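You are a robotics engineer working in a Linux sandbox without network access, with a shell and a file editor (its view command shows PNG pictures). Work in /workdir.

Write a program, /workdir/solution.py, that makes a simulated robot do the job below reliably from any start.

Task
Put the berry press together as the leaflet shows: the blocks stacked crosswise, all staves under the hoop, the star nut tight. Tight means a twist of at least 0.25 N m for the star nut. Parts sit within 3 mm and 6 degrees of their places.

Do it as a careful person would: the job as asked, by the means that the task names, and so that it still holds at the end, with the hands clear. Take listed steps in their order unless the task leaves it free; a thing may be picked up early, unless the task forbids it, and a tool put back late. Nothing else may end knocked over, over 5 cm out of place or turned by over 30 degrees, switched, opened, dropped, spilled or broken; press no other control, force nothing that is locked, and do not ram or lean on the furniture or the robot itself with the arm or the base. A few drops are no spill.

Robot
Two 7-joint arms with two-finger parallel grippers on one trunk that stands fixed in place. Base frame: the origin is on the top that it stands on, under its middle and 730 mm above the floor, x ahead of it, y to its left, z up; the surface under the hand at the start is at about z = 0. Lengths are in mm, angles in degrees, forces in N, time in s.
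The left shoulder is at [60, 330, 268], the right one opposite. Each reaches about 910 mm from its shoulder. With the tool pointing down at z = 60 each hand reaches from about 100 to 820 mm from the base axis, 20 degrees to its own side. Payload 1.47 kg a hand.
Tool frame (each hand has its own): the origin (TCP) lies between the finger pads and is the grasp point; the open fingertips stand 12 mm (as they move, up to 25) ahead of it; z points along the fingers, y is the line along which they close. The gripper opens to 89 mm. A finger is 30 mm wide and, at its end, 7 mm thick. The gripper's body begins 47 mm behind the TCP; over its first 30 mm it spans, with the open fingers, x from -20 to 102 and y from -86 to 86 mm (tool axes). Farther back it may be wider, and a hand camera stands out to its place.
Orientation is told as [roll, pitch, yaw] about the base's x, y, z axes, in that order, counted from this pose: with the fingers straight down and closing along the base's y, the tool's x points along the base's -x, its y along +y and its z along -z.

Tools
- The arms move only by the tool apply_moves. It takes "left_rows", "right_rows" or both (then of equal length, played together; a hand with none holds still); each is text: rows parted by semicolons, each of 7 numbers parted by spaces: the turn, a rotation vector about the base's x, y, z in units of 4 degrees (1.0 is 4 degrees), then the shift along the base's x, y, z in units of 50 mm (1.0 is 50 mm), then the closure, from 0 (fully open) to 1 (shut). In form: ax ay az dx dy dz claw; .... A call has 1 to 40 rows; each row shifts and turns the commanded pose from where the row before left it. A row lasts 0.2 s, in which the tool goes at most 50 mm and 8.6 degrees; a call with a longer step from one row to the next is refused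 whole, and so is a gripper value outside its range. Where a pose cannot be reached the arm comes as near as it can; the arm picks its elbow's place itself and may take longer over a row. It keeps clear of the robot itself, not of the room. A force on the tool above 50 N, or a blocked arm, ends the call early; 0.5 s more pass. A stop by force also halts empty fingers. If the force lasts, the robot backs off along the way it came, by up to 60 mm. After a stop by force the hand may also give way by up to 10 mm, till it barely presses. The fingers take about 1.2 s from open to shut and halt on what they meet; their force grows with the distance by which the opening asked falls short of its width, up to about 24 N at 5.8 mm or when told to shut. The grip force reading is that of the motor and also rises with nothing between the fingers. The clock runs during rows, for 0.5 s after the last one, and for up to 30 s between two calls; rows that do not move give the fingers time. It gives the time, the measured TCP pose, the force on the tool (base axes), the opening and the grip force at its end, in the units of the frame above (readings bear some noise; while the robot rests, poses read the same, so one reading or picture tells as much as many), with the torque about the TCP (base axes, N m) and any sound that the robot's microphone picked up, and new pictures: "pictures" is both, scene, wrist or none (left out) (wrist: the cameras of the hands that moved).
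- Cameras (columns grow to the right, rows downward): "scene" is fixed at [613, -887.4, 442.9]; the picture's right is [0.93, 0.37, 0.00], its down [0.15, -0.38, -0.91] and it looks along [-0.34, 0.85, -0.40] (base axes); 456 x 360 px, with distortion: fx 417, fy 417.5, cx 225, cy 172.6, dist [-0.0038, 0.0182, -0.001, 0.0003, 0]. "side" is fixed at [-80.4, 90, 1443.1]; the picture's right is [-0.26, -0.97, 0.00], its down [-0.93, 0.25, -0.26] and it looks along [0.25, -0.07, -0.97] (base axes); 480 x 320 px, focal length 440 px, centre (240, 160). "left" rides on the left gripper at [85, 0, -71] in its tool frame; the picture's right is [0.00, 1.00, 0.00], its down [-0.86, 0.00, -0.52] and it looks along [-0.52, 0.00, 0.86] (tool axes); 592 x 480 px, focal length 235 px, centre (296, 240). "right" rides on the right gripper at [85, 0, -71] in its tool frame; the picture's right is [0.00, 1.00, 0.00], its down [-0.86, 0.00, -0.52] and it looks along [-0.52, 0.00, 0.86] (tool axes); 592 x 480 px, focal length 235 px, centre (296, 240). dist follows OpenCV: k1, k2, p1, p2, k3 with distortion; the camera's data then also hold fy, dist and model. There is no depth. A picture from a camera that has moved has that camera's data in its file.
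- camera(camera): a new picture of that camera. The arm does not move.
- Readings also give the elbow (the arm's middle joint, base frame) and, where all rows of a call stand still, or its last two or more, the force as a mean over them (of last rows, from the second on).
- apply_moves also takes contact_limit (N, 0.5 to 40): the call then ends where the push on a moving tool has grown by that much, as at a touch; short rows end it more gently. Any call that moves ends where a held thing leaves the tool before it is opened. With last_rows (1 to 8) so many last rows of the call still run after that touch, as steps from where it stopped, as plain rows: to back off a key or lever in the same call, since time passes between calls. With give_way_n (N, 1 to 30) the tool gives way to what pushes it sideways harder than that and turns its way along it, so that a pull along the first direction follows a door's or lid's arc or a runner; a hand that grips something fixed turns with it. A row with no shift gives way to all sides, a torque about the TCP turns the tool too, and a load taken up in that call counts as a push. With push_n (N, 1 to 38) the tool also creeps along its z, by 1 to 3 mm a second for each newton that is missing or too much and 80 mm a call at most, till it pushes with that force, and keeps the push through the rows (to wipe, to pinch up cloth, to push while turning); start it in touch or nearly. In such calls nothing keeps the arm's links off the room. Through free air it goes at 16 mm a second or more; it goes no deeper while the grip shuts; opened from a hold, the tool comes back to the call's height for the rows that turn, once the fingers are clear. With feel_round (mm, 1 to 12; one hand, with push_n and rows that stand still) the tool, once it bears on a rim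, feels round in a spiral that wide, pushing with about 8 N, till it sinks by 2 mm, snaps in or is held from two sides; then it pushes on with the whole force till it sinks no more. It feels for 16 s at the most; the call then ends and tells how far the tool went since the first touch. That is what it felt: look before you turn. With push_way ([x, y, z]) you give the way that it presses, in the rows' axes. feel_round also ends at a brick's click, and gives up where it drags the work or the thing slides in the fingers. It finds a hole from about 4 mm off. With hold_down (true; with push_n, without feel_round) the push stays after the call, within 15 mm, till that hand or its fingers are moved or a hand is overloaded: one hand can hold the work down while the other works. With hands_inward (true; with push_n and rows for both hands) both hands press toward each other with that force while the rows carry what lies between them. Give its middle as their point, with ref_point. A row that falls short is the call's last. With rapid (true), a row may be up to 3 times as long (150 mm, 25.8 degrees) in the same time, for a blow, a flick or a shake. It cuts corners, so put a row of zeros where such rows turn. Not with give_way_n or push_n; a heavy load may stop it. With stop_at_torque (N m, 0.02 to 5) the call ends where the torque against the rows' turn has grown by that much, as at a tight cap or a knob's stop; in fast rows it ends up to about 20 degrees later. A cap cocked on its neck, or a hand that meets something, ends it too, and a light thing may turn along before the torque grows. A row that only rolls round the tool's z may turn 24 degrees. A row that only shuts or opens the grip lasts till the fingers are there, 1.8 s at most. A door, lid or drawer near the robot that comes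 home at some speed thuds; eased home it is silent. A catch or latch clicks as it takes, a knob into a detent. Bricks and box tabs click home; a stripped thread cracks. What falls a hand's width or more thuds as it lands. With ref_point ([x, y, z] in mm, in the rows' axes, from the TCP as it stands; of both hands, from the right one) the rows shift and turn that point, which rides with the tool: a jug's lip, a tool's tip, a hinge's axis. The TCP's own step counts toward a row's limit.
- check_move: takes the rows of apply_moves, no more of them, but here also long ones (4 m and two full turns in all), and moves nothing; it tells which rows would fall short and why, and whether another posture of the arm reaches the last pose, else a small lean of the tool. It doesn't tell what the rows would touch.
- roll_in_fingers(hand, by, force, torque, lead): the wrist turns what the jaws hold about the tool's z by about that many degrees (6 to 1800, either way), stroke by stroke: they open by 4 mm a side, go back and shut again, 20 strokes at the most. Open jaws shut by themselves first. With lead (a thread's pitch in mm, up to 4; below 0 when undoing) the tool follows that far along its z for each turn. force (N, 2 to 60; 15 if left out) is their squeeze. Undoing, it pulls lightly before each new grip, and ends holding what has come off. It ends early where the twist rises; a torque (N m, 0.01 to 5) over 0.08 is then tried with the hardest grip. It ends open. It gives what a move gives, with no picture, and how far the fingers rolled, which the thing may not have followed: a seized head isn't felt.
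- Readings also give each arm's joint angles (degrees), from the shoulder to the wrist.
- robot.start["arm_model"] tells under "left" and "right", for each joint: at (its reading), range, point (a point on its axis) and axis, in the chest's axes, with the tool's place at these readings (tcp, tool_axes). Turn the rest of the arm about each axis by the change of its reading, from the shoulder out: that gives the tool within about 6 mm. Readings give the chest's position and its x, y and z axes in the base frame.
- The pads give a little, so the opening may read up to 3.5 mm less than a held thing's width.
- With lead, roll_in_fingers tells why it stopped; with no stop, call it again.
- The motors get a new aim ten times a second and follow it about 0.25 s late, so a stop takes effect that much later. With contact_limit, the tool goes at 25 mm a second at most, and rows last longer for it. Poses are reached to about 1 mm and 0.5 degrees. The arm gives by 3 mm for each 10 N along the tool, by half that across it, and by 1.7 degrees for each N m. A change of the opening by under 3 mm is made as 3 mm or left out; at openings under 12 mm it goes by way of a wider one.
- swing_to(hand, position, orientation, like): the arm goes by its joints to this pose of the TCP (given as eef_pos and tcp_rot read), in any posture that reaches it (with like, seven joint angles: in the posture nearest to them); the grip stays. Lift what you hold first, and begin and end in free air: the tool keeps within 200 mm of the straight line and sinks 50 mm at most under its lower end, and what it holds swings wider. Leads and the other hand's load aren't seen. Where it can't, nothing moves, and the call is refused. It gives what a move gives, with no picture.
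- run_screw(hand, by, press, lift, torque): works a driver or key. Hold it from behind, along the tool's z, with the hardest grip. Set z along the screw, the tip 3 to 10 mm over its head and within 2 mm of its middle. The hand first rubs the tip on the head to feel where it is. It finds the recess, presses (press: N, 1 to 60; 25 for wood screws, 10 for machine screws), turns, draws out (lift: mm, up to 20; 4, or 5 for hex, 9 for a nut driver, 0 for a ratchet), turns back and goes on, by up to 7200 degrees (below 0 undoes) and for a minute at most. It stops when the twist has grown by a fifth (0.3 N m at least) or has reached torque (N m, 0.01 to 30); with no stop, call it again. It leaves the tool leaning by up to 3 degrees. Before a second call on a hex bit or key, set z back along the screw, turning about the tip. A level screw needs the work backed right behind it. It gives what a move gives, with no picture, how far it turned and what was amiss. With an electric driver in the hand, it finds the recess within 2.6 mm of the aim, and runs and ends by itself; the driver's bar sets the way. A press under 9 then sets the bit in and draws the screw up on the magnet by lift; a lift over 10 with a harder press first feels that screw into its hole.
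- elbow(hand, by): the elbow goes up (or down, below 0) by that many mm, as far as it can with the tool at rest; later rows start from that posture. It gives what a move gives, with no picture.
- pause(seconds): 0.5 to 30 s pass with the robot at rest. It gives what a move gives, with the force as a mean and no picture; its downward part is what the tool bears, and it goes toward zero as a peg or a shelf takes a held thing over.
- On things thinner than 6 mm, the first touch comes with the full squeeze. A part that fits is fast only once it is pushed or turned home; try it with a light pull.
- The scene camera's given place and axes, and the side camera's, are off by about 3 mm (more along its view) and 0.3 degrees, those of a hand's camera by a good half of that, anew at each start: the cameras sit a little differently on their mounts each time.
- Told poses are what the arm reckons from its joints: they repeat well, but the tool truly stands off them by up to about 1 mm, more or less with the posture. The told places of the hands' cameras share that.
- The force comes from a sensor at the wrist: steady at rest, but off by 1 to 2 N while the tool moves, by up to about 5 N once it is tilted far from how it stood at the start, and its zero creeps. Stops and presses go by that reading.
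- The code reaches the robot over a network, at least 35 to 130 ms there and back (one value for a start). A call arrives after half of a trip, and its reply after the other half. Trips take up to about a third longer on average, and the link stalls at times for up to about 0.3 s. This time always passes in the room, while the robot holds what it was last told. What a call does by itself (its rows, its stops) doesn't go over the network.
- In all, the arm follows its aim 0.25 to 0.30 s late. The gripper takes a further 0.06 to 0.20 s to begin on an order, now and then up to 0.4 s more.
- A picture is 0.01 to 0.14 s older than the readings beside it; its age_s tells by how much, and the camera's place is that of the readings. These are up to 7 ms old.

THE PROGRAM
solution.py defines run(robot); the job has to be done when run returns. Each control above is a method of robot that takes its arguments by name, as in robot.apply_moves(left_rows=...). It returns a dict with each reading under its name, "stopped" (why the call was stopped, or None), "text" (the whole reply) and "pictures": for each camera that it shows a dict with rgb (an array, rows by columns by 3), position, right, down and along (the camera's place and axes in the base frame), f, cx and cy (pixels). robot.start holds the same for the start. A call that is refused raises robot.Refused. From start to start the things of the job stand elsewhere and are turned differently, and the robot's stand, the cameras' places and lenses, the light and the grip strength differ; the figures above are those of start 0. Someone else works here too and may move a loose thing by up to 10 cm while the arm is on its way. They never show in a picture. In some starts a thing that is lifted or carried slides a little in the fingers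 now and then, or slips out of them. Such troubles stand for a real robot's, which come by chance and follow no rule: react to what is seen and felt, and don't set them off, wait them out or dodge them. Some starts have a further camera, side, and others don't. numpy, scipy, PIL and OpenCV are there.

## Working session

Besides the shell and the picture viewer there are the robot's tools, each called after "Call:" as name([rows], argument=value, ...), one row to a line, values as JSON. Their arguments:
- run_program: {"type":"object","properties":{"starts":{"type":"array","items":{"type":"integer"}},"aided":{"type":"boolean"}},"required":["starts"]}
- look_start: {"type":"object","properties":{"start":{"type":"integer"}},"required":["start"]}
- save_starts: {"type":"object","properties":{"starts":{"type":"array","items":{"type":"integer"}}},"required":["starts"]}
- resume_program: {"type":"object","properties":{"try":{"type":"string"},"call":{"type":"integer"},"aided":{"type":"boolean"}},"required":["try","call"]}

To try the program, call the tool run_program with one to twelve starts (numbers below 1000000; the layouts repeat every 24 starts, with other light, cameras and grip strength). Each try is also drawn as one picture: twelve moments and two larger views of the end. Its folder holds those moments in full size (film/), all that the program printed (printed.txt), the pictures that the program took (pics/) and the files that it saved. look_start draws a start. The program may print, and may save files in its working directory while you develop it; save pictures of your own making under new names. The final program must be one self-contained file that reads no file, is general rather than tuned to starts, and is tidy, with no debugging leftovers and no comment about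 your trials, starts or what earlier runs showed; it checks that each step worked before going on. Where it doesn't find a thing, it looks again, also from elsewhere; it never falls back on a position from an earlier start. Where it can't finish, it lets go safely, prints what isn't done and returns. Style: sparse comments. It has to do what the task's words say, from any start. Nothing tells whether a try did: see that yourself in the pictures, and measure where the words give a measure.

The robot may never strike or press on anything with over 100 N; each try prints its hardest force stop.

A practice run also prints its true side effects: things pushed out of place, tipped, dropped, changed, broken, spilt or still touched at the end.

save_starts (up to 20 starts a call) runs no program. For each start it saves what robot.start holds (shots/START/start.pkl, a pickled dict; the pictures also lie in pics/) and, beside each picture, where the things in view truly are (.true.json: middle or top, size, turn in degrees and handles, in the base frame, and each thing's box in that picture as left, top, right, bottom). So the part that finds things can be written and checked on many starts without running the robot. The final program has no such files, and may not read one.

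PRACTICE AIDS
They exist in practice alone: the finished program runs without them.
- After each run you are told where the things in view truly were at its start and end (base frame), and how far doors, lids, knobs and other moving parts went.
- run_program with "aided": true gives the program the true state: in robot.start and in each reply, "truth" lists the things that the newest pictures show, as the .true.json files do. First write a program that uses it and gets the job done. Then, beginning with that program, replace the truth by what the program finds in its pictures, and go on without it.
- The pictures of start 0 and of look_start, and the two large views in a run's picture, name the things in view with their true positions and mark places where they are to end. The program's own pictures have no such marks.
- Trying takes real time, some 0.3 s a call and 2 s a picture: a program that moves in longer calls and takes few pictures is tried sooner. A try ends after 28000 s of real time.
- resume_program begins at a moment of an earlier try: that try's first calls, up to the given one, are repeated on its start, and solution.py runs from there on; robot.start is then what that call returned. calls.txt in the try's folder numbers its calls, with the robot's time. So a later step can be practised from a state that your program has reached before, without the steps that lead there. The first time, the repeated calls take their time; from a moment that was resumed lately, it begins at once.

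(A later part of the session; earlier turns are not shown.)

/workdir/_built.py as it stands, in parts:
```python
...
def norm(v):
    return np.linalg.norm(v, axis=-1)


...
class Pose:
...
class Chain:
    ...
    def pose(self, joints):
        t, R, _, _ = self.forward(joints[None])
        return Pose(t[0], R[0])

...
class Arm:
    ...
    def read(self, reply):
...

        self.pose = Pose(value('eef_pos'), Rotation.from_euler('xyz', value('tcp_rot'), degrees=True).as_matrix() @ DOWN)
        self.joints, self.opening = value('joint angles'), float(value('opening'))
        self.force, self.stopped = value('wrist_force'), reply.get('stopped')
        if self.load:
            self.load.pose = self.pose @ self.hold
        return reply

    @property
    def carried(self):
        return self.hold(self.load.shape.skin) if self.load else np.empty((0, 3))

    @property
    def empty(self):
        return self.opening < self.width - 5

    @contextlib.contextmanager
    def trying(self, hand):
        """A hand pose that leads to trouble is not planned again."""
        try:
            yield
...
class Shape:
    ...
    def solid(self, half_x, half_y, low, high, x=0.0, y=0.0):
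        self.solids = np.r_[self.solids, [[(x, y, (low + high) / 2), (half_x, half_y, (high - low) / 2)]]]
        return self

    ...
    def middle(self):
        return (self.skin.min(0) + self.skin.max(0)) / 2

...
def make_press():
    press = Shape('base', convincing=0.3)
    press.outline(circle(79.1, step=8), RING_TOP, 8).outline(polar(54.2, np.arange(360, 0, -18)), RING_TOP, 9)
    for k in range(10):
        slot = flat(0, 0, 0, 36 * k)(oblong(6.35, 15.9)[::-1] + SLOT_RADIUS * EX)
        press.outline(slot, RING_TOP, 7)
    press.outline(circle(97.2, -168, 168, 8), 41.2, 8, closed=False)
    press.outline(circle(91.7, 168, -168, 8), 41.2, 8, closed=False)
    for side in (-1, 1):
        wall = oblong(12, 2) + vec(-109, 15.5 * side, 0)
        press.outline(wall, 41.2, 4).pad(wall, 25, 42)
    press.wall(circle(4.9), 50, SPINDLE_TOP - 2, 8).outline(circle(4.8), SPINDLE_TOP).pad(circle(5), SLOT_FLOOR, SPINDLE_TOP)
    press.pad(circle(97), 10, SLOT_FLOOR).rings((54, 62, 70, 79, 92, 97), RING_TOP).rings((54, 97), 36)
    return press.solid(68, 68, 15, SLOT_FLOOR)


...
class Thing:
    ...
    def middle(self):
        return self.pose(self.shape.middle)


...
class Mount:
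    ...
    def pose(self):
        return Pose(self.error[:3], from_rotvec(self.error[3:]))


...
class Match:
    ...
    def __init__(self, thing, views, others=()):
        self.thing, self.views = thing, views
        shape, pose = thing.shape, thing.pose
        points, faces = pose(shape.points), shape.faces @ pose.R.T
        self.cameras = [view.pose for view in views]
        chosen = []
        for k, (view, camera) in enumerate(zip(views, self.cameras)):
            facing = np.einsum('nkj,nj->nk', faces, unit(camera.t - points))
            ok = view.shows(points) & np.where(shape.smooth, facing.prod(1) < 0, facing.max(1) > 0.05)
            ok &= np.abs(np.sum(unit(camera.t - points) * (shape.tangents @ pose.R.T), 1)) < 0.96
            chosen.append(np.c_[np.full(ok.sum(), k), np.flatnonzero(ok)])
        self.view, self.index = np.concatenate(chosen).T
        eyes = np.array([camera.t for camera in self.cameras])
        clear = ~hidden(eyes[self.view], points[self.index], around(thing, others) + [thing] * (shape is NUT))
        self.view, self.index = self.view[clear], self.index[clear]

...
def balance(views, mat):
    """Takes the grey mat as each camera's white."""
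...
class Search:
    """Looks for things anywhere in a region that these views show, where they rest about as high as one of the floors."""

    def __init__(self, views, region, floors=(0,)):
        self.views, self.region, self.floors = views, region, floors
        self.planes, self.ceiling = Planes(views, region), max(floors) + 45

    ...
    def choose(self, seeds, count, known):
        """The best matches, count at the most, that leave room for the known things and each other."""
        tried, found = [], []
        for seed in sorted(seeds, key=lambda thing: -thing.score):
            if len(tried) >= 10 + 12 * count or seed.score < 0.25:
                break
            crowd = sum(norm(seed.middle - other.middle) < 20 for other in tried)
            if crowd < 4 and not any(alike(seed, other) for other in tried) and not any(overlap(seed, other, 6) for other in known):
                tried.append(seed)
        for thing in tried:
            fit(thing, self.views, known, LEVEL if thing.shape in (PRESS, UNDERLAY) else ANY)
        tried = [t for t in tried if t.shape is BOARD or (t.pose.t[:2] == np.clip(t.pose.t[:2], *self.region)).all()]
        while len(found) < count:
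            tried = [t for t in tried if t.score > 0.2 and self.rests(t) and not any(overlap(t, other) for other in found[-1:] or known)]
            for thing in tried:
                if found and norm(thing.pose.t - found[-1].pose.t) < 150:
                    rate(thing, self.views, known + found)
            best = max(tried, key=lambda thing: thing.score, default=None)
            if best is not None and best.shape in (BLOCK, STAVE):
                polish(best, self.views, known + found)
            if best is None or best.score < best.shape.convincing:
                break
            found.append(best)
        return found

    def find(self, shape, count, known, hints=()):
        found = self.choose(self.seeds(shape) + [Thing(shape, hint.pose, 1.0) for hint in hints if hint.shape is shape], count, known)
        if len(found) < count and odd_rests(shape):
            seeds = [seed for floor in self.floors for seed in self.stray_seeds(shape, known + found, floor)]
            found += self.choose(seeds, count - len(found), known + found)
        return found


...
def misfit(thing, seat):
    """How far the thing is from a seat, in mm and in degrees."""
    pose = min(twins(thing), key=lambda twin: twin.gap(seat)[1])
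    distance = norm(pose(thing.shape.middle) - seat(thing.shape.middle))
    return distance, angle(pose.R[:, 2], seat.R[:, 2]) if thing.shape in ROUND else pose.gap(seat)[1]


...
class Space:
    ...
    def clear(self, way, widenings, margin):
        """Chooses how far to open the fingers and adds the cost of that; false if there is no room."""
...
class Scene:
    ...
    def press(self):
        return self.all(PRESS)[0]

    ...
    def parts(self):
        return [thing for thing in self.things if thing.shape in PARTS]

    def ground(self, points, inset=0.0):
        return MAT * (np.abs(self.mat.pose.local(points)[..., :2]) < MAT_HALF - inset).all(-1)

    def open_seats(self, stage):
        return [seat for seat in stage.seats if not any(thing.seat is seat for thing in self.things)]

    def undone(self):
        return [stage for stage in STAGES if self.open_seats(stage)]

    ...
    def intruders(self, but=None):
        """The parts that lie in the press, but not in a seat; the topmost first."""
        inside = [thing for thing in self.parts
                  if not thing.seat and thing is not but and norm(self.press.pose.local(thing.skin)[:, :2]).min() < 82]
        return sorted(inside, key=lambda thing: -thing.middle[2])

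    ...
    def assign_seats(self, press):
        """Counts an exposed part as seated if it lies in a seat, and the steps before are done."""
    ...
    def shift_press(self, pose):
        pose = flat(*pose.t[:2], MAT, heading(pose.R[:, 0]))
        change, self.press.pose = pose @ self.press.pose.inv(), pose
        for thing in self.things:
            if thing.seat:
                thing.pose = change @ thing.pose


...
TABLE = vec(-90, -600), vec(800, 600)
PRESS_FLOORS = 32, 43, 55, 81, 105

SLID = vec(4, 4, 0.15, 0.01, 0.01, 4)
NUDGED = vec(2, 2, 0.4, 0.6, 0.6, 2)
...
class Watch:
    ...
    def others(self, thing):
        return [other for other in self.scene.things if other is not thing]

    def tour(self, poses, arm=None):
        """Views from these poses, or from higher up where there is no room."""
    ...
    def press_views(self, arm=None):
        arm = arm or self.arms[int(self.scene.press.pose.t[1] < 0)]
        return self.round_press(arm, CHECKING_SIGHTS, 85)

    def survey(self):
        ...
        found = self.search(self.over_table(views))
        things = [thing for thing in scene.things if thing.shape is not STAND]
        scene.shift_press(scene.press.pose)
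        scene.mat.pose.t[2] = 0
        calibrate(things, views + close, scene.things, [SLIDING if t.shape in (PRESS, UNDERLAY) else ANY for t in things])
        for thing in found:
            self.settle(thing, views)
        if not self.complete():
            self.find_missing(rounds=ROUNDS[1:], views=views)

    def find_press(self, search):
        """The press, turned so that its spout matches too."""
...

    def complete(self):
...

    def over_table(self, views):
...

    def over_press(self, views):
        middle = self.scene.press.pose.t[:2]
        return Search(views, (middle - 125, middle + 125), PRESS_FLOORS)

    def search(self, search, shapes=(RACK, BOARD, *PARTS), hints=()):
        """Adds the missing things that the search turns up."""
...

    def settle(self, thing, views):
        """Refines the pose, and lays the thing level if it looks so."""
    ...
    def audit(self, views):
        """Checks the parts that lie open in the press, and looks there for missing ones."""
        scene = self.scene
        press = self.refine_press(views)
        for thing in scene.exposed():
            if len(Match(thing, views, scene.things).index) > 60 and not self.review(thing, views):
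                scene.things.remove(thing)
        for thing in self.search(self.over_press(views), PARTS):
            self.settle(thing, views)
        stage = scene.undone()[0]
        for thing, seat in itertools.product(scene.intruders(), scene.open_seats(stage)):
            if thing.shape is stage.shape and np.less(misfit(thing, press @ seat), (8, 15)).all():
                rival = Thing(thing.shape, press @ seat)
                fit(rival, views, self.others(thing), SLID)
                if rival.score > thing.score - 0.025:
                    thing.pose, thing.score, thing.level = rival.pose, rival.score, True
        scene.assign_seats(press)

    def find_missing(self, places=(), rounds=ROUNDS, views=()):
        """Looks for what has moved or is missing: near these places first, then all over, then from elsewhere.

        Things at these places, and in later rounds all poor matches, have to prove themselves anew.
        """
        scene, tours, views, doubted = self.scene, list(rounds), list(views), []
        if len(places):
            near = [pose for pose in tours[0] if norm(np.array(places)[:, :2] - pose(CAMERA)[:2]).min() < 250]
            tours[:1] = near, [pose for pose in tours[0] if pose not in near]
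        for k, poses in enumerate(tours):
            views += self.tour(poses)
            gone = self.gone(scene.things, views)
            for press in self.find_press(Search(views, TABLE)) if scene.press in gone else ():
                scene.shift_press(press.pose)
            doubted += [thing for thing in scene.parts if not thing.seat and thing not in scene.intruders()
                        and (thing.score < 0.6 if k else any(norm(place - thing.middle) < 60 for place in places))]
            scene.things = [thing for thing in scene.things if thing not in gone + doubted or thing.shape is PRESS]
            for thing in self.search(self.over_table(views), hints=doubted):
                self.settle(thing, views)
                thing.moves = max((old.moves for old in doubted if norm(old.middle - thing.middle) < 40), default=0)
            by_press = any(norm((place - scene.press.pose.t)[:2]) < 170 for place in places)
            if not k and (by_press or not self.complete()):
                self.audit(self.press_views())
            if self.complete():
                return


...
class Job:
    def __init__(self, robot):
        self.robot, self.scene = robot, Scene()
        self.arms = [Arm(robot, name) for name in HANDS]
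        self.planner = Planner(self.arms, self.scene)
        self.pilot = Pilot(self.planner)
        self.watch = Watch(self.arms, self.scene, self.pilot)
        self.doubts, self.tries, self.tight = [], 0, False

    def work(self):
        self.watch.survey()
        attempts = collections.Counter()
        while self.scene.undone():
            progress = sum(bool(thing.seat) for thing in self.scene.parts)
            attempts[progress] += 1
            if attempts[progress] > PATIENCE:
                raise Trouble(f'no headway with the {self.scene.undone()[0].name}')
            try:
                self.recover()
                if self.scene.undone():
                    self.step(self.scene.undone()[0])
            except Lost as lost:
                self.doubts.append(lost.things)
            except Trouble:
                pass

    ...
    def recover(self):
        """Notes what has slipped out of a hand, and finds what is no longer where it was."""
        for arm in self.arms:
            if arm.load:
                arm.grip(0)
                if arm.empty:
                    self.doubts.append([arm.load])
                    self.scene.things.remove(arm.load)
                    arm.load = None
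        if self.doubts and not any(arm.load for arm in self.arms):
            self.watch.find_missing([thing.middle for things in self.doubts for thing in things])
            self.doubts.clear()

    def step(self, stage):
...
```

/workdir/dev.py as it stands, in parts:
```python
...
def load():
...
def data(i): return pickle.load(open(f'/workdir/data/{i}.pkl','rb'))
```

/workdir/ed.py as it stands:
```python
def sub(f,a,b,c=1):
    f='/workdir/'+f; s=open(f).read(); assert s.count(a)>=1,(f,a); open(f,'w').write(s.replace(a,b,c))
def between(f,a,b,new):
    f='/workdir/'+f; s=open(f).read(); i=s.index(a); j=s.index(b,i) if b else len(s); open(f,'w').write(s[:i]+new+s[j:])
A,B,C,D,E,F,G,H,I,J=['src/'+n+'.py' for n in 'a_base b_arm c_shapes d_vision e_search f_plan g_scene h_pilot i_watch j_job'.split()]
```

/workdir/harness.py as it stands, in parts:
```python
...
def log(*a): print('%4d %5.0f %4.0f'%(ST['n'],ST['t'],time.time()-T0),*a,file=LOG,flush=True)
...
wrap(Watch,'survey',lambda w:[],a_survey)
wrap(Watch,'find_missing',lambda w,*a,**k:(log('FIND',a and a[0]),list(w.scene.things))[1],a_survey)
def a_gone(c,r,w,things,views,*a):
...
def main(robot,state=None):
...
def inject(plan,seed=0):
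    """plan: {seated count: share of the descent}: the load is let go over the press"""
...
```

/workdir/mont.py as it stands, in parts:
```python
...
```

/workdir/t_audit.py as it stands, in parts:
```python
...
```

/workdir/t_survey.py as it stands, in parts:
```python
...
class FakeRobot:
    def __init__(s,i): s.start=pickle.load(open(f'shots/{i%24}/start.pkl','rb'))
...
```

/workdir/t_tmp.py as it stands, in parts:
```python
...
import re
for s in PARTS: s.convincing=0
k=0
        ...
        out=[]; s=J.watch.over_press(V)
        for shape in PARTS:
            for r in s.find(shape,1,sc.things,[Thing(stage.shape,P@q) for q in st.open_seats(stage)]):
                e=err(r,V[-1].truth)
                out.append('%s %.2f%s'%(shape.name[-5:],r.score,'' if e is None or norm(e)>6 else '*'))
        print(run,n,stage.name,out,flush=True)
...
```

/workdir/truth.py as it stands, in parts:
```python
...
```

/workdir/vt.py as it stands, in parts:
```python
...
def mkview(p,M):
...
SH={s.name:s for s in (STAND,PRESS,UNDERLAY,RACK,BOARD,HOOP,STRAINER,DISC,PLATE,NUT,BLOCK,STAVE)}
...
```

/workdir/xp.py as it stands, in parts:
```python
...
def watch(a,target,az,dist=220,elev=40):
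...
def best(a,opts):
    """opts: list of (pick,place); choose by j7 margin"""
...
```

```bash
cd /workdir && python - <<'E'
from ed import *
sub(C,"""    return press.solid(68, 68, 15, SLOT_FLOOR)
""","""    for side in (-75, 75):
        press.solid(3, 14, SLOT_FLOOR, RING_TOP, x=side).solid(14, 3, SLOT_FLOOR, RING_TOP, y=side)
    return press.solid(68, 68, 15, SLOT_FLOOR)
""")
sub(E,'''    def __init__(self, views, region, floors=(0,)):
        self.views, self.region, self.floors = views, region, floors
''','''    def __init__(self, views, region, floors=(0,), convincing=None):
        self.views, self.region, self.floors, self.convincing = views, region, floors, convincing or {}
''')
sub(E,"best.score < best.shape.convincing","best.score < self.convincing.get(best.shape, best.shape.convincing)")
sub(I,"PRESS_FLOORS = 32, 43, 55, 81, 105\n","PRESS_FLOORS = 32, 43, 55, 81, 105\nCONVINCING_IN_PRESS = {STRAINER: 0.6, PLATE: 0.5, BLOCK: 0.42, STAVE: 0.45, NUT: 0.38}\n")
sub(I,"middle + 125), PRESS_FLOORS)","middle + 125), PRESS_FLOORS, CONVINCING_IN_PRESS)")
between(I,"        for thing in self.search(self.over_press(views), PARTS):","        scene.assign_seats(press)","""        stage = scene.undone()[0]
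        seated = [Thing(stage.shape, press @ seat) for seat in scene.open_seats(stage)]
        for thing in self.search(self.over_press(views), PARTS, seated):
            self.settle(thing, views)
        for thing, rival in itertools.product(scene.intruders(), seated):
            if thing.shape is rival.shape and np.less(misfit(thing, rival.pose), (8, 15)).all():
                fit(rival, views, self.others(thing), SLID)
                if rival.score > thing.score - 0.025:
                    thing.pose, thing.score, thing.level = rival.pose, rival.score, True
""")
sub(D,"""        self.view, self.index = np.concatenate(chosen).T
        eyes = np.array([camera.t for camera in self.cameras])
""","""        self.view, self.index = np.concatenate(chosen).T
        eyes = np.reshape([camera.t for camera in self.cameras], (-1, 3))
""")
sub(D,"        chosen = []\n","        chosen = [np.empty((0, 2), int)]\n")
E
sed -i 's/^for s in PARTS: s.convincing=0/for s in PARTS: CONVINCING_IN_PRESS[s]=0/; s/for shape in PARTS:/for shape in (HOOP,PLATE,STRAINER):/' t_tmp.py; (python t_tmp.py 0 > /tmp/o0 & python t_tmp.py 1 > /tmp/o1; wait); sort /tmp/o0 /tmp/o1; cat t_survey.py | head -40
```

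```text
031_start9 206 lower blocks ['hoop 0.40', 'plate 0.35', 'ainer 0.55']
031_start9 422 thrust disc ['hoop 0.44', 'plate 0.28', 'ainer 0.26']
031_start9 782 staves ['hoop 0.20', 'plate 0.24', 'ainer 0.25']
032_start3 189 x IndexError('list index out of range')
032_start3 347 lower blocks ['hoop 0.42', 'plate 0.40', 'ainer 0.32']
032_start3 548 lower blocks ['hoop 0.42', 'plate 0.36', 'ainer 0.33']
033_start15 601 staves ['plate 0.25', 'ainer 0.26']
033_start15 693 staves ['plate 0.24', 'ainer 0.25']
033_start15 789 staves ['plate 0.24', 'ainer 0.27']
033_start16 193 lower blocks ['hoop 0.36', 'plate 0.32', 'ainer 0.20']
033_start16 415 staves ['plate 0.24', 'ainer 0.27']
034_start12 266 upper blocks ['hoop 0.36', 'plate 0.32', 'ainer 0.26']
034_start12 522 staves ['plate 0.21']
034_start14 543 staves ['plate 0.29', 'ainer 0.27']
034_start14 761 staves ['plate 0.23', 'ainer 0.27']
035_start1 248 upper blocks ['hoop 0.40', 'plate 0.33', 'ainer 0.32']
035_start1 408 staves ['hoop 0.41', 'plate 0.28', 'ainer 0.24']
035_start1 503 staves ['plate 0.24', 'ainer 0.22']
035_start17 546 staves ['plate 0.25', 'ainer 0.23']
035_start23 321 upper blocks ['hoop 0.43', 'plate 0.32', 'ainer 0.29']
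035_start23 402 upper blocks ['hoop 0.43', 'plate 0.31', 'ainer 0.29']
035_start23 483 upper blocks ['hoop 0.43', 'plate 0.30', 'ainer 0.30']
038_start15 231 half plates ['hoop 0.40', 'plate 0.54*', 'ainer 0.52']
038_start15 276 half plates ['hoop 0.39', 'plate 0.58*', 'ainer 0.27']
038_start15 324 half plates ['hoop 0.40', 'plate 0.43', 'ainer 0.30']
039_start0 156 half plates ['hoop 0.42', 'plate 0.46', 'ainer 0.72*']
039_start0 234 half plates ['hoop 0.40', 'plate 0.41', 'ainer 0.30']
039_start0 464 half plates ['hoop 0.40', 'plate 0.41', 'ainer 0.49']
039_start11 232 half plates ['hoop 0.40', 'plate 0.46', 'ainer 0.68*']
039_start11 308 half plates ['hoop 0.40', 'plate 0.67*', 'ainer 0.42']
039_start11 387 lower blocks ['hoop 0.40', 'plate 0.35', 'ainer 0.29']
039_start12 157 half plates ['hoop 0.40', 'plate 0.45', 'ainer 0.65*']
039_start12 239 half plates ['hoop 0.38', 'plate 0.59*', 'ainer 0.51']
039_start20 164 half plates ['hoop 0.41', 'plate 0.45', 'ainer 0.71*']
039_start20 243 half plates ['hoop 0.40', 'plate 0.64*', 'ainer 0.43']
039_start20 293 half plates ['hoop 0.39', 'plate 0.62*', 'ainer 0.57']
from vt import *
import sys
class FakeRobot:
    def __init__(s,i): s.start=pickle.load(open(f'shots/{i%24}/start.pkl','rb'))
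def go(i):
    J=Job(FakeRobot(i)); M={a.name:a.mount for a in J.arms}; D=dev.data(i); V=[mkview(p,M) for p in D]; notes=[]
    def tour(poses,arm=None):
        if arm: return [v for v in V if v.tag=='press' and v.mount is arm.mount]
        out=[]
        for p in poses:
            v=min(V,key=lambda v:norm(v.told.t-p(CAMERA)))
            if norm(v.told.t-p(CAMERA))<10: out.append(v)
        if poses and poses[0](CAMERA)[0]>500: notes.append('board before outer: %d'%len(J.scene.all(BOARD)))
        return out
    J.watch.tour=tour; J.watch.find_missing=lambda *a,**k:notes.append('MISSING %s'%[(s.name,J.scene.missing(s)) for s in (RACK,BOARD,*PARTS) if J.scene.missing(s)])
    t0=time.time(); J.watch.survey(); sc=J.scene
    print(i,'%.0fs'%(time.time()-t0),notes,'mat',(sc.mat.pose.t-sc.press.pose.t).round(1),'%.2f'%sc.mat.score,'board',[(b.pose.t.round(),round(b.score,2)) for b in sc.all(BOARD)],'min score %.2f'%min(t.score for t in sc.parts),flush=True)
    pickle.dump(([(t.shape.name,t.pose.t,t.pose.R,t.score,t.level) for t in sc.things],{h:M[h].error for h in M}),open(f'data/scene{i}.pkl','wb'))
for i in sys.argv[1:]: go(int(i))
```

```bash
cd /workdir && cat > t_false.py <<'E'
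from vt import *
import sys
class FakeRobot:
    def __init__(s,i): s.start=pickle.load(open(f'shots/{i%24}/start.pkl','rb'))
conv={s:s.convincing for s in PARTS}
def go(i):
    rng=np.random.default_rng(i)
    J=Job(FakeRobot(i)); M={a.name:a.mount for a in J.arms}; D=dev.data(i); V=[mkview(p,M) for p in D]
    T,E=pickle.load(open(f'data/scene{i}.pkl','rb'))
    for h in M: M[h].error=E[h]
    J.scene.things[:]=[Thing(SH[n],Pose(t,R),sc) for n,t,R,sc,lv in T]
    V=[v for v in V if v.tag!='press']; balance(V,J.scene.mat)
    for place in [None,J.scene.parts[rng.integers(20)].middle]:
        W=[v for v in V if place is None or norm((v.told.t-place)[:2])<250]
        s=J.watch.over_table(W); s.convincing={k:0 for k in PARTS}; out=[]
        for shape in PARTS:
            for t in s.find(shape,1,J.scene.things): out.append('%s %.2f%s'%(shape.name[-5:],t.score,' !'+str(t.middle.round()) if t.score>conv[shape]-.03 else ''))
        print(i,len(W),out,flush=True)
for i in sys.argv[1:]: go(int(i))
E
cat par.sh; time (python t_false.py 0 2 4 6 8 10 12 14 > /tmp/o0 & python t_false.py 1 3 5 7 9 11 13 15 > /tmp/o1; wait); sort -n /tmp/o0 /tmp/o1
```

```text
export OMP_NUM_THREADS=1 OPENBLAS_NUM_THREADS=1
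p=$1; shift; a=(); b=(); k=0
for x in "$@"; do if (( k%2 )); then b+=($x); else a+=($x); fi; k=$((k+1)); done
python $p ${a[@]} > v/o1.txt 2>&1 & python $p ${b[@]} > v/o2.txt 2>&1; wait; cat v/o1.txt v/o2.txt
0 18 ['hoop 0.29', 'ainer 0.27', ' disc 0.33', 'plate 0.36', 'stave 0.41', 'r nut 0.23']
0 5 ['hoop 0.45', 'ainer 0.26', ' disc 0.35', 'plate 0.33', 'stave 0.40', 'r nut 0.24']
1 18 ['hoop 0.31', 'ainer 0.38', ' disc 0.34', 'plate 0.35', 'stave 0.46', 'r nut 0.23']
1 5 ['hoop 0.49 ![ 342. -102.   15.]', 'ainer 0.29', ' disc 0.36', 'plate 0.23', 'stave 0.42', 'r nut 0.23']
2 18 ['hoop 0.28', 'ainer 0.28', ' disc 0.30', 'plate 0.33', 'stave 0.38', 'r nut 0.21']
2 8 ['hoop 0.45', ' disc 0.44', 'plate 0.22', 'stave 0.46', 'r nut 0.28']
3 18 ['hoop 0.32', 'ainer 0.37', ' disc 0.37', 'plate 0.37', 'stave 0.49', 'r nut 0.24']
3 4 ['hoop 0.27', 'ainer 0.31', ' disc 0.33', 'plate 0.36', 'stave 0.53 ![ 318. -492.   31.]', 'r nut 0.29']
4 18 ['hoop 0.34', 'ainer 0.24', ' disc 0.34', 'plate 0.32', 'stave 0.54 ![ 166. -409.   13.]', 'r nut 0.23']
4 6 ['hoop 0.42', 'ainer 0.25', ' disc 0.29', 'plate 0.39', 'stave 0.42', 'r nut 0.27']
5 18 ['hoop 0.30', 'ainer 0.42', ' disc 0.34', 'plate 0.36', 'stave 0.48', 'r nut 0.30']
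5 7 ['hoop 0.41', 'ainer 0.30', ' disc 0.36', 'plate 0.36', 'stave 0.47', 'r nut 0.27']
6 18 ['hoop 0.28', 'ainer 0.28', ' disc 0.36', 'plate 0.34', 'stave 0.46', 'r nut 0.20']
6 4 ['hoop 0.43', 'ainer 0.25', ' disc 0.21', 'plate 0.32', 'stave 0.44', 'r nut 0.24']
7 18 ['hoop 0.29', 'ainer 0.32', ' disc 0.33', 'plate 0.38', 'stave 0.50 ![ 432. -509.    4.]', 'r nut 0.23']
7 7 ['hoop 0.38', 'ainer 0.34', ' disc 0.37', 'plate 0.38', 'stave 0.54 ![ 433. -504.   19.]', 'r nut 0.28']
8 18 ['hoop 0.30', 'ainer 0.32', ' disc 0.33', 'plate 0.37', 'stave 0.41', 'r nut 0.26']
8 5 ['hoop 0.28', 'ainer 0.34', ' disc 0.31', 'plate 0.45 ![328. -20.  10.]', 'stave 0.52 ![ 476. -172.   53.]', 'r nut 0.21']
9 18 ['hoop 0.37', 'ainer 0.37', ' disc 0.35', 'plate 0.35', 'stave 0.33', 'r nut 0.27']
9 2 ['hoop 0.42', 'ainer 0.37', ' disc 0.37', 'plate 0.31', 'block 0.27', 'stave 0.36', 'r nut 0.32']
10 18 ['hoop 0.32', 'ainer 0.31', ' disc 0.33', 'plate 0.40', 'stave 0.38', 'r nut 0.33 ![ 200. -471.   30.]']
10 8 ['hoop 0.41', 'ainer 0.26', ' disc 0.37', 'plate 0.33', 'stave 0.35', 'r nut 0.26']
11 18 ['hoop 0.33', 'ainer 0.30', ' disc 0.30', 'plate 0.37', 'stave 0.46', 'r nut 0.24']
11 9 ['hoop 0.39', 'ainer 0.42', ' disc 0.36', 'plate 0.37', 'stave 0.46', 'r nut 0.27']
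12 18 ['hoop 0.35', 'ainer 0.25', ' disc 0.33', 'plate 0.34', 'stave 0.44', 'r nut 0.23']
12 8 ['hoop 0.37', 'ainer 0.32', ' disc 0.35', 'plate 0.47 ![369.  86.  19.]', 'block 0.31', 'stave 0.54 ![557.  37.  15.]', 'r nut 0.26']
13 18 ['hoop 0.32', 'ainer 0.33', ' disc 0.33', 'plate 0.34', 'stave 0.34', 'r nut 0.23']
13 9 ['hoop 0.49 ![343. -51.   7.]', 'ainer 0.34', ' disc 0.35', 'plate 0.33', 'stave 0.48']
14 18 ['hoop 0.30', 'ainer 0.41', ' disc 0.35', 'plate 0.35', 'stave 0.48', 'r nut 0.24']
14 9 ['hoop 0.45', ' disc 0.31', 'plate 0.32', 'stave 0.37', 'r nut 0.23']
15 18 ['hoop 0.30', 'ainer 0.39', ' disc 0.33', 'plate 0.39', 'stave 0.46', 'r nut 0.24']
15 6 ['hoop 0.47', 'ainer 0.33', ' disc 0.35', 'plate 0.38', 'stave 0.30', 'r nut 0.23']
real	4m47.753s
user	9m25.478s
sys	0m1.032s
```

```bash
cd /workdir && python - <<'E'
from ed import *
between(I,"    def find_missing(",None,'''    def find_missing(self, rounds, places=(), views=()):
        """Looks for what has moved or is missing, from one round of places after the other.

        Things at the given places, and in later rounds all poor matches, have to prove themselves anew.
        """
        scene, views, doubted = self.scene, list(views), []
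        for k, poses in enumerate(rounds):
            views += self.tour(poses)
            gone = self.gone(scene.things, views)
            for press in self.find_press(Search(views, TABLE)) if scene.press in gone else ():
                scene.shift_press(press.pose)
            doubted += [thing for thing in scene.parts if not thing.seat and thing not in scene.intruders()
                        and (thing.score < 0.6 if k else any(norm(place - thing.middle) < 60 for place in places))]
            scene.things = [thing for thing in scene.things if thing not in gone + doubted or thing.shape is PRESS]
            for thing in self.search(self.over_table(views), hints=doubted + gone):
                self.settle(thing, views)
                thing.moves = max((old.moves for old in doubted if norm(old.middle - thing.middle) < 40), default=0)
            by_press = any(norm((place - scene.press.pose.t)[:2]) < 170 for place in places)
            if not k and (by_press or not self.complete()):
                self.audit(self.press_views())
            if self.complete():
                return
''')
sub(I,"self.find_missing(rounds=ROUNDS[1:], views=views)","self.find_missing(ROUNDS[1:], views=views)")
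sub(J,"""            self.watch.find_missing([thing.middle for things in self.doubts for thing in things])
            self.doubts.clear()
""","""            first = self.searches[self.scene.progress] % len(ROUNDS)
            self.searches[self.scene.progress] += 1
            self.watch.find_missing(ROUNDS[first:] + ROUNDS[:first], [thing.middle for things in self.doubts for thing in things])
            self.doubts.clear()
""")
sub(J,"""            progress = sum(bool(thing.seat) for thing in self.scene.parts)
            attempts[progress] += 1
            if attempts[progress] > PATIENCE:""","""            attempts[self.scene.progress] += 1
            if attempts[self.scene.progress] > PATIENCE:""")
sub(J,"        self.doubts, self.tries, self.tight = [], 0, False\n","        self.doubts, self.searches = [], collections.Counter()\n        self.tries, self.tight = 0, False\n")
sub(G,"""    def ground(self""","""    @property
    def progress(self):
        return sum(bool(thing.seat) for thing in self.things)

    def ground(self""")
s=open('harness.py').read()
s=s.replace("(log('FIND',a and a[0]),","(log('FIND',a[1:],ROUNDS.index(a[0][0])),")
open('harness.py','w').write(s)
E
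cat > solution.py <<'E'
exec(open('/workdir/harness.py').read())
ST['limit']=12; ST['back']=4; ST['noroll']=True
def plan(r):
    return {7:r.uniform(0,1),int(r.integers(8,13)):r.uniform(0,1),int(r.integers(13,18)):r.uniform(0.3,1),18:r.uniform(0,1),19:r.uniform(0,1)}
inject(plan)
def run(robot): main(robot)
E
python -c "import dev; dev.load()"
```

```text
(no output)
```

Call:
run_program(starts=[42,43,44,45], aided=true)

```text
start 42: the program ran to its end; ended at 2445 s after 1698 calls; force stops 0; side effects: none; picture: runs/044_start42/film.png
truly, at the start (base frame, mm): round strainer middle [379.0, 136.0, 18.0], turned 92.0 degrees; half pressing plate middle [391.0, 260.0, 16.0], turned -90.0 degrees; half pressing plate middle [244.0, 151.0, 16.0], turned -73.0 degrees; press block middle [89.0, 172.0, 13.0], turned -81.0 degrees; press block middle [155.0, -172.0, 11.0], turned -82.0 degrees; press block middle [153.0, -279.0, 18.0], turned -170.0 degrees; press block middle [194.0, -409.0, 21.0], turned 45.0 degrees; red thrust disc middle [390.0, -245.0, 13.0], turned -90.0 degrees; basket stave middle [538.0, -59.0, 50.0], turned 92.0 degrees; basket stave middle [528.0, 41.0, 50.0], turned 75.0 degrees; basket stave middle [540.0, 338.0, 50.0], turned -41.0 degrees; basket stave middle [544.0, 225.0, 50.0], turned 19.0 degrees; basket stave middle [570.0, 188.0, 6.0], turned -86.0 degrees; basket stave middle [460.0, -192.0, 58.0], turned -5.0 degrees; basket stave middle [553.0, -130.0, 32.0], turned 89.0 degrees; basket stave middle [507.0, -473.0, 58.0], turned -63.0 degrees
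truly, at the end (base frame, mm): round strainer middle [340.0, -75.0, 46.0], turned 62.0 degrees; half pressing plate middle [315.0, -76.0, 48.0], turned 91.0 degrees; half pressing plate middle [367.0, -77.0, 48.0], turned -91.0 degrees; press block middle [341.0, -96.0, 69.0], turned 0.0 degrees; press block middle [362.0, -74.0, 95.0], turned -89.0 degrees; press block middle [319.0, -75.0, 95.0], turned -90.0 degrees; press block middle [341.0, -56.0, 69.0], turned 180.0 degrees; red thrust disc middle [341.0, -74.0, 113.0], turned -44.0 degrees; basket stave middle [389.0, -111.0, 86.0], turned 54.0 degrees; basket stave middle [392.0, -38.0, 86.0], turned 126.0 degrees; basket stave middle [360.0, -14.0, 86.0], turned -18.0 degrees; basket stave middle [288.0, -112.0, 86.0], turned -55.0 degrees; basket stave middle [320.0, -15.0, 86.0], turned -161.0 degrees; basket stave middle [359.0, -136.0, 86.0], turned 18.0 degrees; basket stave middle [279.0, -75.0, 86.0], turned 90.0 degrees; basket stave middle [403.0, -75.0, 86.0], turned 90.0 degrees
ABORT 8 seated, best 18

start 43: the program ran to its end; ended at 2181 s after 1788 calls; force stops 0; side effects: none; picture: runs/044_start43/film.png
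truly, at the start (base frame, mm): round strainer middle [338.0, 213.0, 18.0], turned 111.0 degrees; half pressing plate middle [377.0, 461.0, 13.0], turned -179.0 degrees; half pressing plate middle [264.0, 377.0, 16.0], turned 81.0 degrees; press block middle [149.0, 410.0, 17.0], turned 159.0 degrees; press block middle [154.0, 13.0, 17.0], turned 54.0 degrees; press block middle [153.0, 123.0, 18.0], turned 22.0 degrees; press block middle [209.0, -280.0, 21.0], turned 155.0 degrees; red thrust disc middle [404.0, -159.0, 13.0], turned -172.0 degrees; basket stave middle [486.0, -8.0, 58.0], turned -108.0 degrees; basket stave middle [494.0, 196.0, 58.0], turned -86.0 degrees; basket stave middle [536.0, 298.0, 50.0], turned 81.0 degrees; basket stave middle [498.0, 405.0, 58.0], turned -109.0 degrees; basket stave middle [385.0, 410.0, 58.0], turned 11.0 degrees; basket stave middle [554.0, 131.0, 30.0], turned 92.0 degrees; basket stave middle [497.0, -56.0, 58.0], turned 41.0 degrees; basket stave middle [580.0, -299.0, 6.0], turned -81.0 degrees
truly, at the end (base frame, mm): round strainer middle [340.0, 25.0, 46.0], turned 110.0 degrees; half pressing plate middle [365.0, 24.0, 48.0], turned -90.0 degrees; half pressing plate middle [315.0, 25.0, 48.0], turned 90.0 degrees; press block middle [321.0, 25.0, 95.0], turned 92.0 degrees; press block middle [340.0, 4.0, 69.0], turned 0.0 degrees; press block middle [341.0, 46.0, 69.0], turned 179.0 degrees; press block middle [362.0, 24.0, 95.0], turned -90.0 degrees; red thrust disc middle [339.0, 24.0, 113.0], turned -150.0 degrees; basket stave middle [359.0, -35.0, 86.0], turned -162.0 degrees; basket stave middle [360.0, 86.0, 86.0], turned -18.0 degrees; basket stave middle [392.0, 63.0, 86.0], turned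 -54.0 degrees; basket stave middle [404.0, 25.0, 86.0], turned 90.0 degrees; basket stave middle [288.0, -13.0, 86.0], turned -54.0 degrees; basket stave middle [364.0, 205.0, 58.0], turned -30.0 degrees; basket stave middle [288.0, 63.0, 86.0], turned 54.0 degrees; basket stave middle [580.0, -299.0, 6.0], turned -81.0 degrees
ABORT 13 seated, best 13

start 44: the program ran to its end; ended at 2359 s after 1893 calls; force stops 0; side effects: press stave is still touched; picture: runs/044_start44/film.png
truly, at the start (base frame, mm): round strainer middle [360.0, 110.0, 18.0], turned -90.0 degrees; half pressing plate middle [391.0, 260.0, 16.0], turned -90.0 degrees; half pressing plate middle [306.0, 260.0, 16.0], turned -90.0 degrees; press block middle [194.0, 316.0, 21.0], turned -71.0 degrees; press block middle [166.0, 108.0, 19.0], turned -129.0 degrees; press block middle [73.0, -161.0, 13.0], turned 116.0 degrees; press block middle [177.0, -376.0, 21.0], turned -48.0 degrees; red thrust disc middle [395.0, -221.0, 13.0], turned 100.0 degrees; basket stave middle [477.0, -29.0, 58.0], turned -72.0 degrees; basket stave middle [508.0, 18.0, 58.0], turned 46.0 degrees; basket stave middle [494.0, 184.0, 58.0], turned 86.0 degrees; basket stave middle [544.0, 158.0, 50.0], turned -16.0 degrees; basket stave middle [542.0, 218.0, 50.0], turned -19.0 degrees; basket stave middle [496.0, -164.0, 58.0], turned 59.0 degrees; basket stave middle [499.0, -110.0, 58.0], turned 158.0 degrees; basket stave middle [502.0, -446.0, 58.0], turned -77.0 degrees
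truly, at the end (base frame, mm): round strainer middle [340.0, -75.0, 46.0], turned 127.0 degrees; half pressing plate middle [367.0, -75.0, 48.0], turned -90.0 degrees; half pressing plate middle [316.0, -75.0, 48.0], turned 89.0 degrees; press block middle [361.0, -75.0, 95.0], turned -90.0 degrees; press block middle [341.0, -96.0, 69.0], turned -180.0 degrees; press block middle [341.0, -54.0, 69.0], turned 180.0 degrees; press block middle [319.0, -75.0, 95.0], turned -90.0 degrees; red thrust disc middle [340.0, -75.0, 113.0], turned 176.0 degrees; basket stave middle [405.0, -74.0, 186.0], turned 90.0 degrees; basket stave middle [392.0, -37.0, 86.0], turned -54.0 degrees; basket stave middle [288.0, -113.0, 86.0], turned 126.0 degrees; basket stave middle [404.0, -75.0, 86.0], turned -90.0 degrees; basket stave middle [359.0, -14.0, 86.0], turned -18.0 degrees; basket stave middle [392.0, -113.0, 86.0], turned 54.0 degrees; basket stave middle [288.0, -37.0, 86.0], turned -126.0 degrees; basket stave middle [502.0, -446.0, 58.0], turned -77.0 degrees
ABORT 14 seated, best 14

start 45: the program ran to its end; ended at 2715 s after 2053 calls; force stops 0; side effects: none; picture: runs/044_start45/film.png
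truly, at the start (base frame, mm): round strainer middle [362.0, 223.0, 18.0], turned 104.0 degrees; half pressing plate middle [391.0, 360.0, 16.0], turned -90.0 degrees; half pressing plate middle [295.0, 415.0, 16.0], turned -121.0 degrees; press block middle [154.0, 288.0, 11.0], turned 95.0 degrees; press block middle [169.0, 158.0, 19.0], turned 113.0 degrees; press block middle [171.0, -207.0, 20.0], turned 155.0 degrees; press block middle [161.0, -292.0, 18.0], turned 141.0 degrees; red thrust disc middle [390.0, -145.0, 13.0], turned -90.0 degrees; basket stave middle [465.0, 95.0, 58.0], turned -116.0 degrees; basket stave middle [556.0, 72.0, 6.0], turned -20.0 degrees; basket stave middle [484.0, 442.0, 58.0], turned -166.0 degrees; basket stave middle [384.0, 441.0, 58.0], turned -36.0 degrees; basket stave middle [496.0, 266.0, 58.0], turned -78.0 degrees; basket stave middle [474.0, 10.0, 58.0], turned 21.0 degrees; basket stave middle [485.0, -34.0, 58.0], turned 128.0 degrees; basket stave middle [506.0, -207.0, 58.0], turned 33.0 degrees
truly, at the end (base frame, mm): round strainer middle [341.0, 25.0, 46.0], turned 90.0 degrees; half pressing plate middle [366.0, 25.0, 48.0], turned -89.0 degrees; half pressing plate middle [315.0, 24.0, 48.0], turned 90.0 degrees; press block middle [341.0, 6.0, 69.0], turned 180.0 degrees; press block middle [319.0, 26.0, 95.0], turned 90.0 degrees; press block middle [340.0, 46.0, 69.0], turned -180.0 degrees; press block middle [360.0, 26.0, 95.0], turned -90.0 degrees; red thrust disc middle [340.0, 25.0, 113.0], turned -75.0 degrees; basket stave middle [392.0, 63.0, 86.0], turned -54.0 degrees; basket stave middle [556.0, 72.0, 6.0], turned -20.0 degrees; basket stave middle [276.0, 25.0, 86.0], turned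 89.0 degrees; basket stave middle [404.0, 25.0, 86.0], turned -90.0 degrees; basket stave middle [320.0, -36.0, 86.0], turned -18.0 degrees; basket stave middle [288.0, -12.0, 86.0], turned -55.0 degrees; basket stave middle [360.0, 86.0, 86.0], turned 162.0 degrees; basket stave middle [360.0, -35.0, 86.0], turned 18.0 degrees
ABORT 15 seated, best 15
```

```bash
cd /workdir; for r in runs/044*; do echo == $r; grep -h "INJECT\|TROUBLE\|ABORT\|END\|CRASH\|LOOSE\|missing \[(" $r/log.txt | cut -c1-170; done
```

```text
== runs/044_start42
   0     0    0 INJECT plan {7: 0.7739560485559633, 11: 0.8585979199113825, 15: 0.7881576203415547, 18: 0.09417734788764953, 19: 0.9756223516367559}
 239   439  473 TROUBLE no clear way for the left arm
 249   454  487 TROUBLE no clear way for the left arm
 324   606  655 TROUBLE the block has slid in the fingers
 392   727  786 INJECT drop thrust disc share 0.77 (341.2 -75.5 150.3)
 395   731  789 TROUBLE injected drop
 540   938  997 INJECT drop stave share 0.86 (391.5 -114.0 123.4)
 543   942 1001 TROUBLE injected drop
 690  1157 1211 INJECT drop stave share 0.79 (320.5 -135.7 131.1)
 693  1161 1215 TROUBLE injected drop
 892  1364 1415 SURVEY  ['(-0.3 0.5 0.9 -1.0 -0.1 0.6)', '(-0.1 0.0 -0.3 1.4 0.1 1.6)'] missing [('stave', 1)]
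 942  1489 1543 TROUBLE the right hand did not get through
1140  1692 1739 SURVEY  ['(-0.3 0.5 0.9 -1.0 -0.1 0.6)', '(-0.1 0.0 -0.3 1.4 0.1 1.6)'] missing [('stave', 1)]
1175  1783 1809 TROUBLE the stave has met something too early
1181  1792 1825 TROUBLE the stave has met something too early
1378  2006 2049 SURVEY  ['(-0.3 0.5 0.9 -1.0 -0.1 0.6)', '(-0.1 0.0 -0.3 1.4 0.1 1.6)'] missing [('stave', 1)]
1397  2074 2108 TROUBLE could not make out or take hold of: stave
1498  2231 2296 INJECT drop hoop share 0.09 (341.3 -74.3 182.1)
1501  2235 2301 TROUBLE injected drop
1574  2298 2359      hoop (343.7 -76.0 129.8) y0.0 t0.0 sc0.86L LOOSE  
1698  2445 2526 SURVEY  ['(-0.3 0.5 0.9 -1.0 -0.1 0.6)', '(-0.1 0.0 -0.3 1.4 0.1 1.6)'] missing [('stave', 10)]
1698  2445 2526 ABORT 8 seated, best 18
1698  2445 2526 END undone ['staves', 'hoop', 'star nut'] robot time 2166
== runs/044_start43
   0     0    0 INJECT plan {7: 0.6522992627009107, 10: 0.020029586874216854, 13: 0.887448807757721, 18: 0.5871430475880585, 19: 0.22470523020362443}
 276   465  515 INJECT drop thrust disc share 0.65 (341.5 25.4 154.5)
 279   469  519 TROUBLE injected drop
 419   641  705 INJECT drop stave share 0.02 (288.8 64.2 215.6)
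 422   644  715 TROUBLE injected drop
 565   836  920 INJECT drop stave share 0.89 (404.6 24.3 119.9)
 568   839  930 TROUBLE injected drop
 765  1032 1122 SURVEY  ['(0.2 -0.2 -3.7 0.5 -0.4 -0.1)', '(-2.5 0.1 0.2 0.4 -1.1 0.2)'] missing [('stave', 2)]
 799  1120 1194 TROUBLE the stave has met something too early
 916  1245 1307 TROUBLE the stave has met something too early
1124  1439 1512 SURVEY  ['(0.2 -0.2 -3.7 0.5 -0.4 -0.1)', '(-2.5 0.1 0.2 0.4 -1.1 0.2)'] missing [('stave', 2)]
1138  1490 1552 TROUBLE the stave has met something too early
1346  1692 1765 SURVEY  ['(0.2 -0.2 -3.7 0.5 -0.4 -0.1)', '(-2.5 0.1 0.2 0.4 -1.1 0.2)'] missing [('stave', 2)]
1360  1740 1798 TROUBLE the stave has met something too early
1567  1943 2029 SURVEY  ['(0.2 -0.2 -3.7 0.5 -0.4 -0.1)', '(-2.5 0.1 0.2 0.4 -1.1 0.2)'] missing [('stave', 2)]
1581  1991 2065 TROUBLE the stave has met something too early
1788  2180 2292 SURVEY  ['(0.2 -0.2 -3.7 0.5 -0.4 -0.1)', '(-2.5 0.1 0.2 0.4 -1.1 0.2)'] missing [('stave', 2)]
1788  2180 2292 ABORT 13 seated, best 13
1788  2180 2292 END undone ['staves', 'hoop', 'star nut'] robot time 1945
== runs/044_start44
   0     0    0 INJECT plan {7: 0.12256550967387159, 12: 0.4057707278211311, 14: 0.9784287637010953, 18: 0.1623171247855668, 19: 0.8572936735567716}
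 195   330  361 TROUBLE no clear way for the left arm
 293   502  548 INJECT drop thrust disc share 0.12 (340.2 -74.4 170.3)
 296   506  552 TROUBLE injected drop
 436   688  740 TROUBLE the left hand did not get through
 542   821  864 INJECT drop stave share 0.41 (392.6 -112.4 172.9)
 545   824  868 TROUBLE injected drop
 718   999 1047 TROUBLE the right hand did not get through
 823  1123 1158 INJECT drop stave share 0.98 (403.9 -74.1 109.7)
 826  1126 1168 TROUBLE injected drop
1023  1308 1352 SURVEY  ['(-0.2 0.3 -1.6 -0.8 0.6 1.1)', '(-0.9 0.2 -0.1 -0.4 0.1 0.8)'] missing [('stave', 1)]
1032  1346 1379 TROUBLE the right hand did not get through
1229  1530 1573 SURVEY  ['(-0.2 0.3 -1.6 -0.8 0.6 1.1)', '(-0.9 0.2 -0.1 -0.4 0.1 0.8)'] missing [('stave', 1)]
1263  1618 1657 TROUBLE the stave has met something too early
1355  1731 1765 TROUBLE the stave has met something too early
1367  1749 1791 TROUBLE could not make out or take hold of: stave
1563  1932 1975 SURVEY  ['(-0.2 0.3 -1.6 -0.8 0.6 1.1)', '(-0.9 0.2 -0.1 -0.4 0.1 0.8)'] missing [('stave', 1)]
1577  1982 2018 TROUBLE the stave has met something too early
1786  2198 2258 SURVEY  ['(-0.2 0.3 -1.6 -0.8 0.6 1.1)', '(-0.9 0.2 -0.1 -0.4 0.1 0.8)'] missing [('stave', 1)]
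1800  2243 2296 TROUBLE the stave has met something too early
1892  2358 2414 TROUBLE the stave has met something too early
1893  2359 2417 ABORT 14 seated, best 14
1893  2359 2417 END undone ['staves', 'hoop', 'star nut'] robot time 2089
== runs/044_start45
   0     0    0 INJECT plan {7: 0.5731306569475056, 11: 0.763650239801926, 15: 0.8681849369067249, 18: 0.5102288552007237, 19: 0.7793396723977875}
 252   363  396 TROUBLE no clear way for the left arm
 283   417  456 TROUBLE no clear way for the right arm
 293   430  467 TROUBLE no clear way for the right arm
 301   450  483 TROUBLE could not make out or take hold of: block
 404   600  643 TROUBLE the block is out of reach this way
 457   698  747 TROUBLE no clear way for the right arm
 467   712  757 TROUBLE no clear way for the right arm
 520   813  860 INJECT drop thrust disc share 0.57 (339.5 26.7 157.6)
 523   818  864 TROUBLE injected drop
 668  1018 1073 INJECT drop stave share 0.76 (361.7 85.3 133.6)
 671  1022 1083 TROUBLE injected drop
 957  1420 1501 INJECT drop stave share 0.87 (321.1 -35.2 121.7)
 960  1424 1511 TROUBLE injected drop
1157  1620 1706 SURVEY  ['(-1.6 0.9 -0.1 0.7 -0.9 0.8)', '(0.1 0.2 -3.1 1.2 -0.0 -0.6)'] missing [('stave', 1)]
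1192  1712 1788 TROUBLE the stave has met something too early
1403  1933 2037 SURVEY  ['(-1.6 0.9 -0.1 0.7 -0.9 0.8)', '(0.1 0.2 -3.1 1.2 -0.0 -0.6)'] missing [('stave', 1)]
1417  1981 2075 TROUBLE the stave has met something too early
1624  2174 2311 SURVEY  ['(-1.6 0.9 -0.1 0.7 -0.9 0.8)', '(0.1 0.2 -3.1 1.2 -0.0 -0.6)'] missing [('stave', 1)]
1638  2224 2346 TROUBLE the stave has met something too early
1845  2449 2583 SURVEY  ['(-1.6 0.9 -0.1 0.7 -0.9 0.8)', '(0.1 0.2 -3.1 1.2 -0.0 -0.6)'] missing [('stave', 1)]
1859  2499 2626 TROUBLE the stave has met something too early
1870  2517 2653 TROUBLE could not make out or take hold of: stave
1974  2621 2747 TROUBLE the stave has met something too early
2053  2714 2828 ABORT 15 seated, best 15
2053  2714 2828 END undone ['staves', 'hoop', 'star nut'] robot time 2397
```

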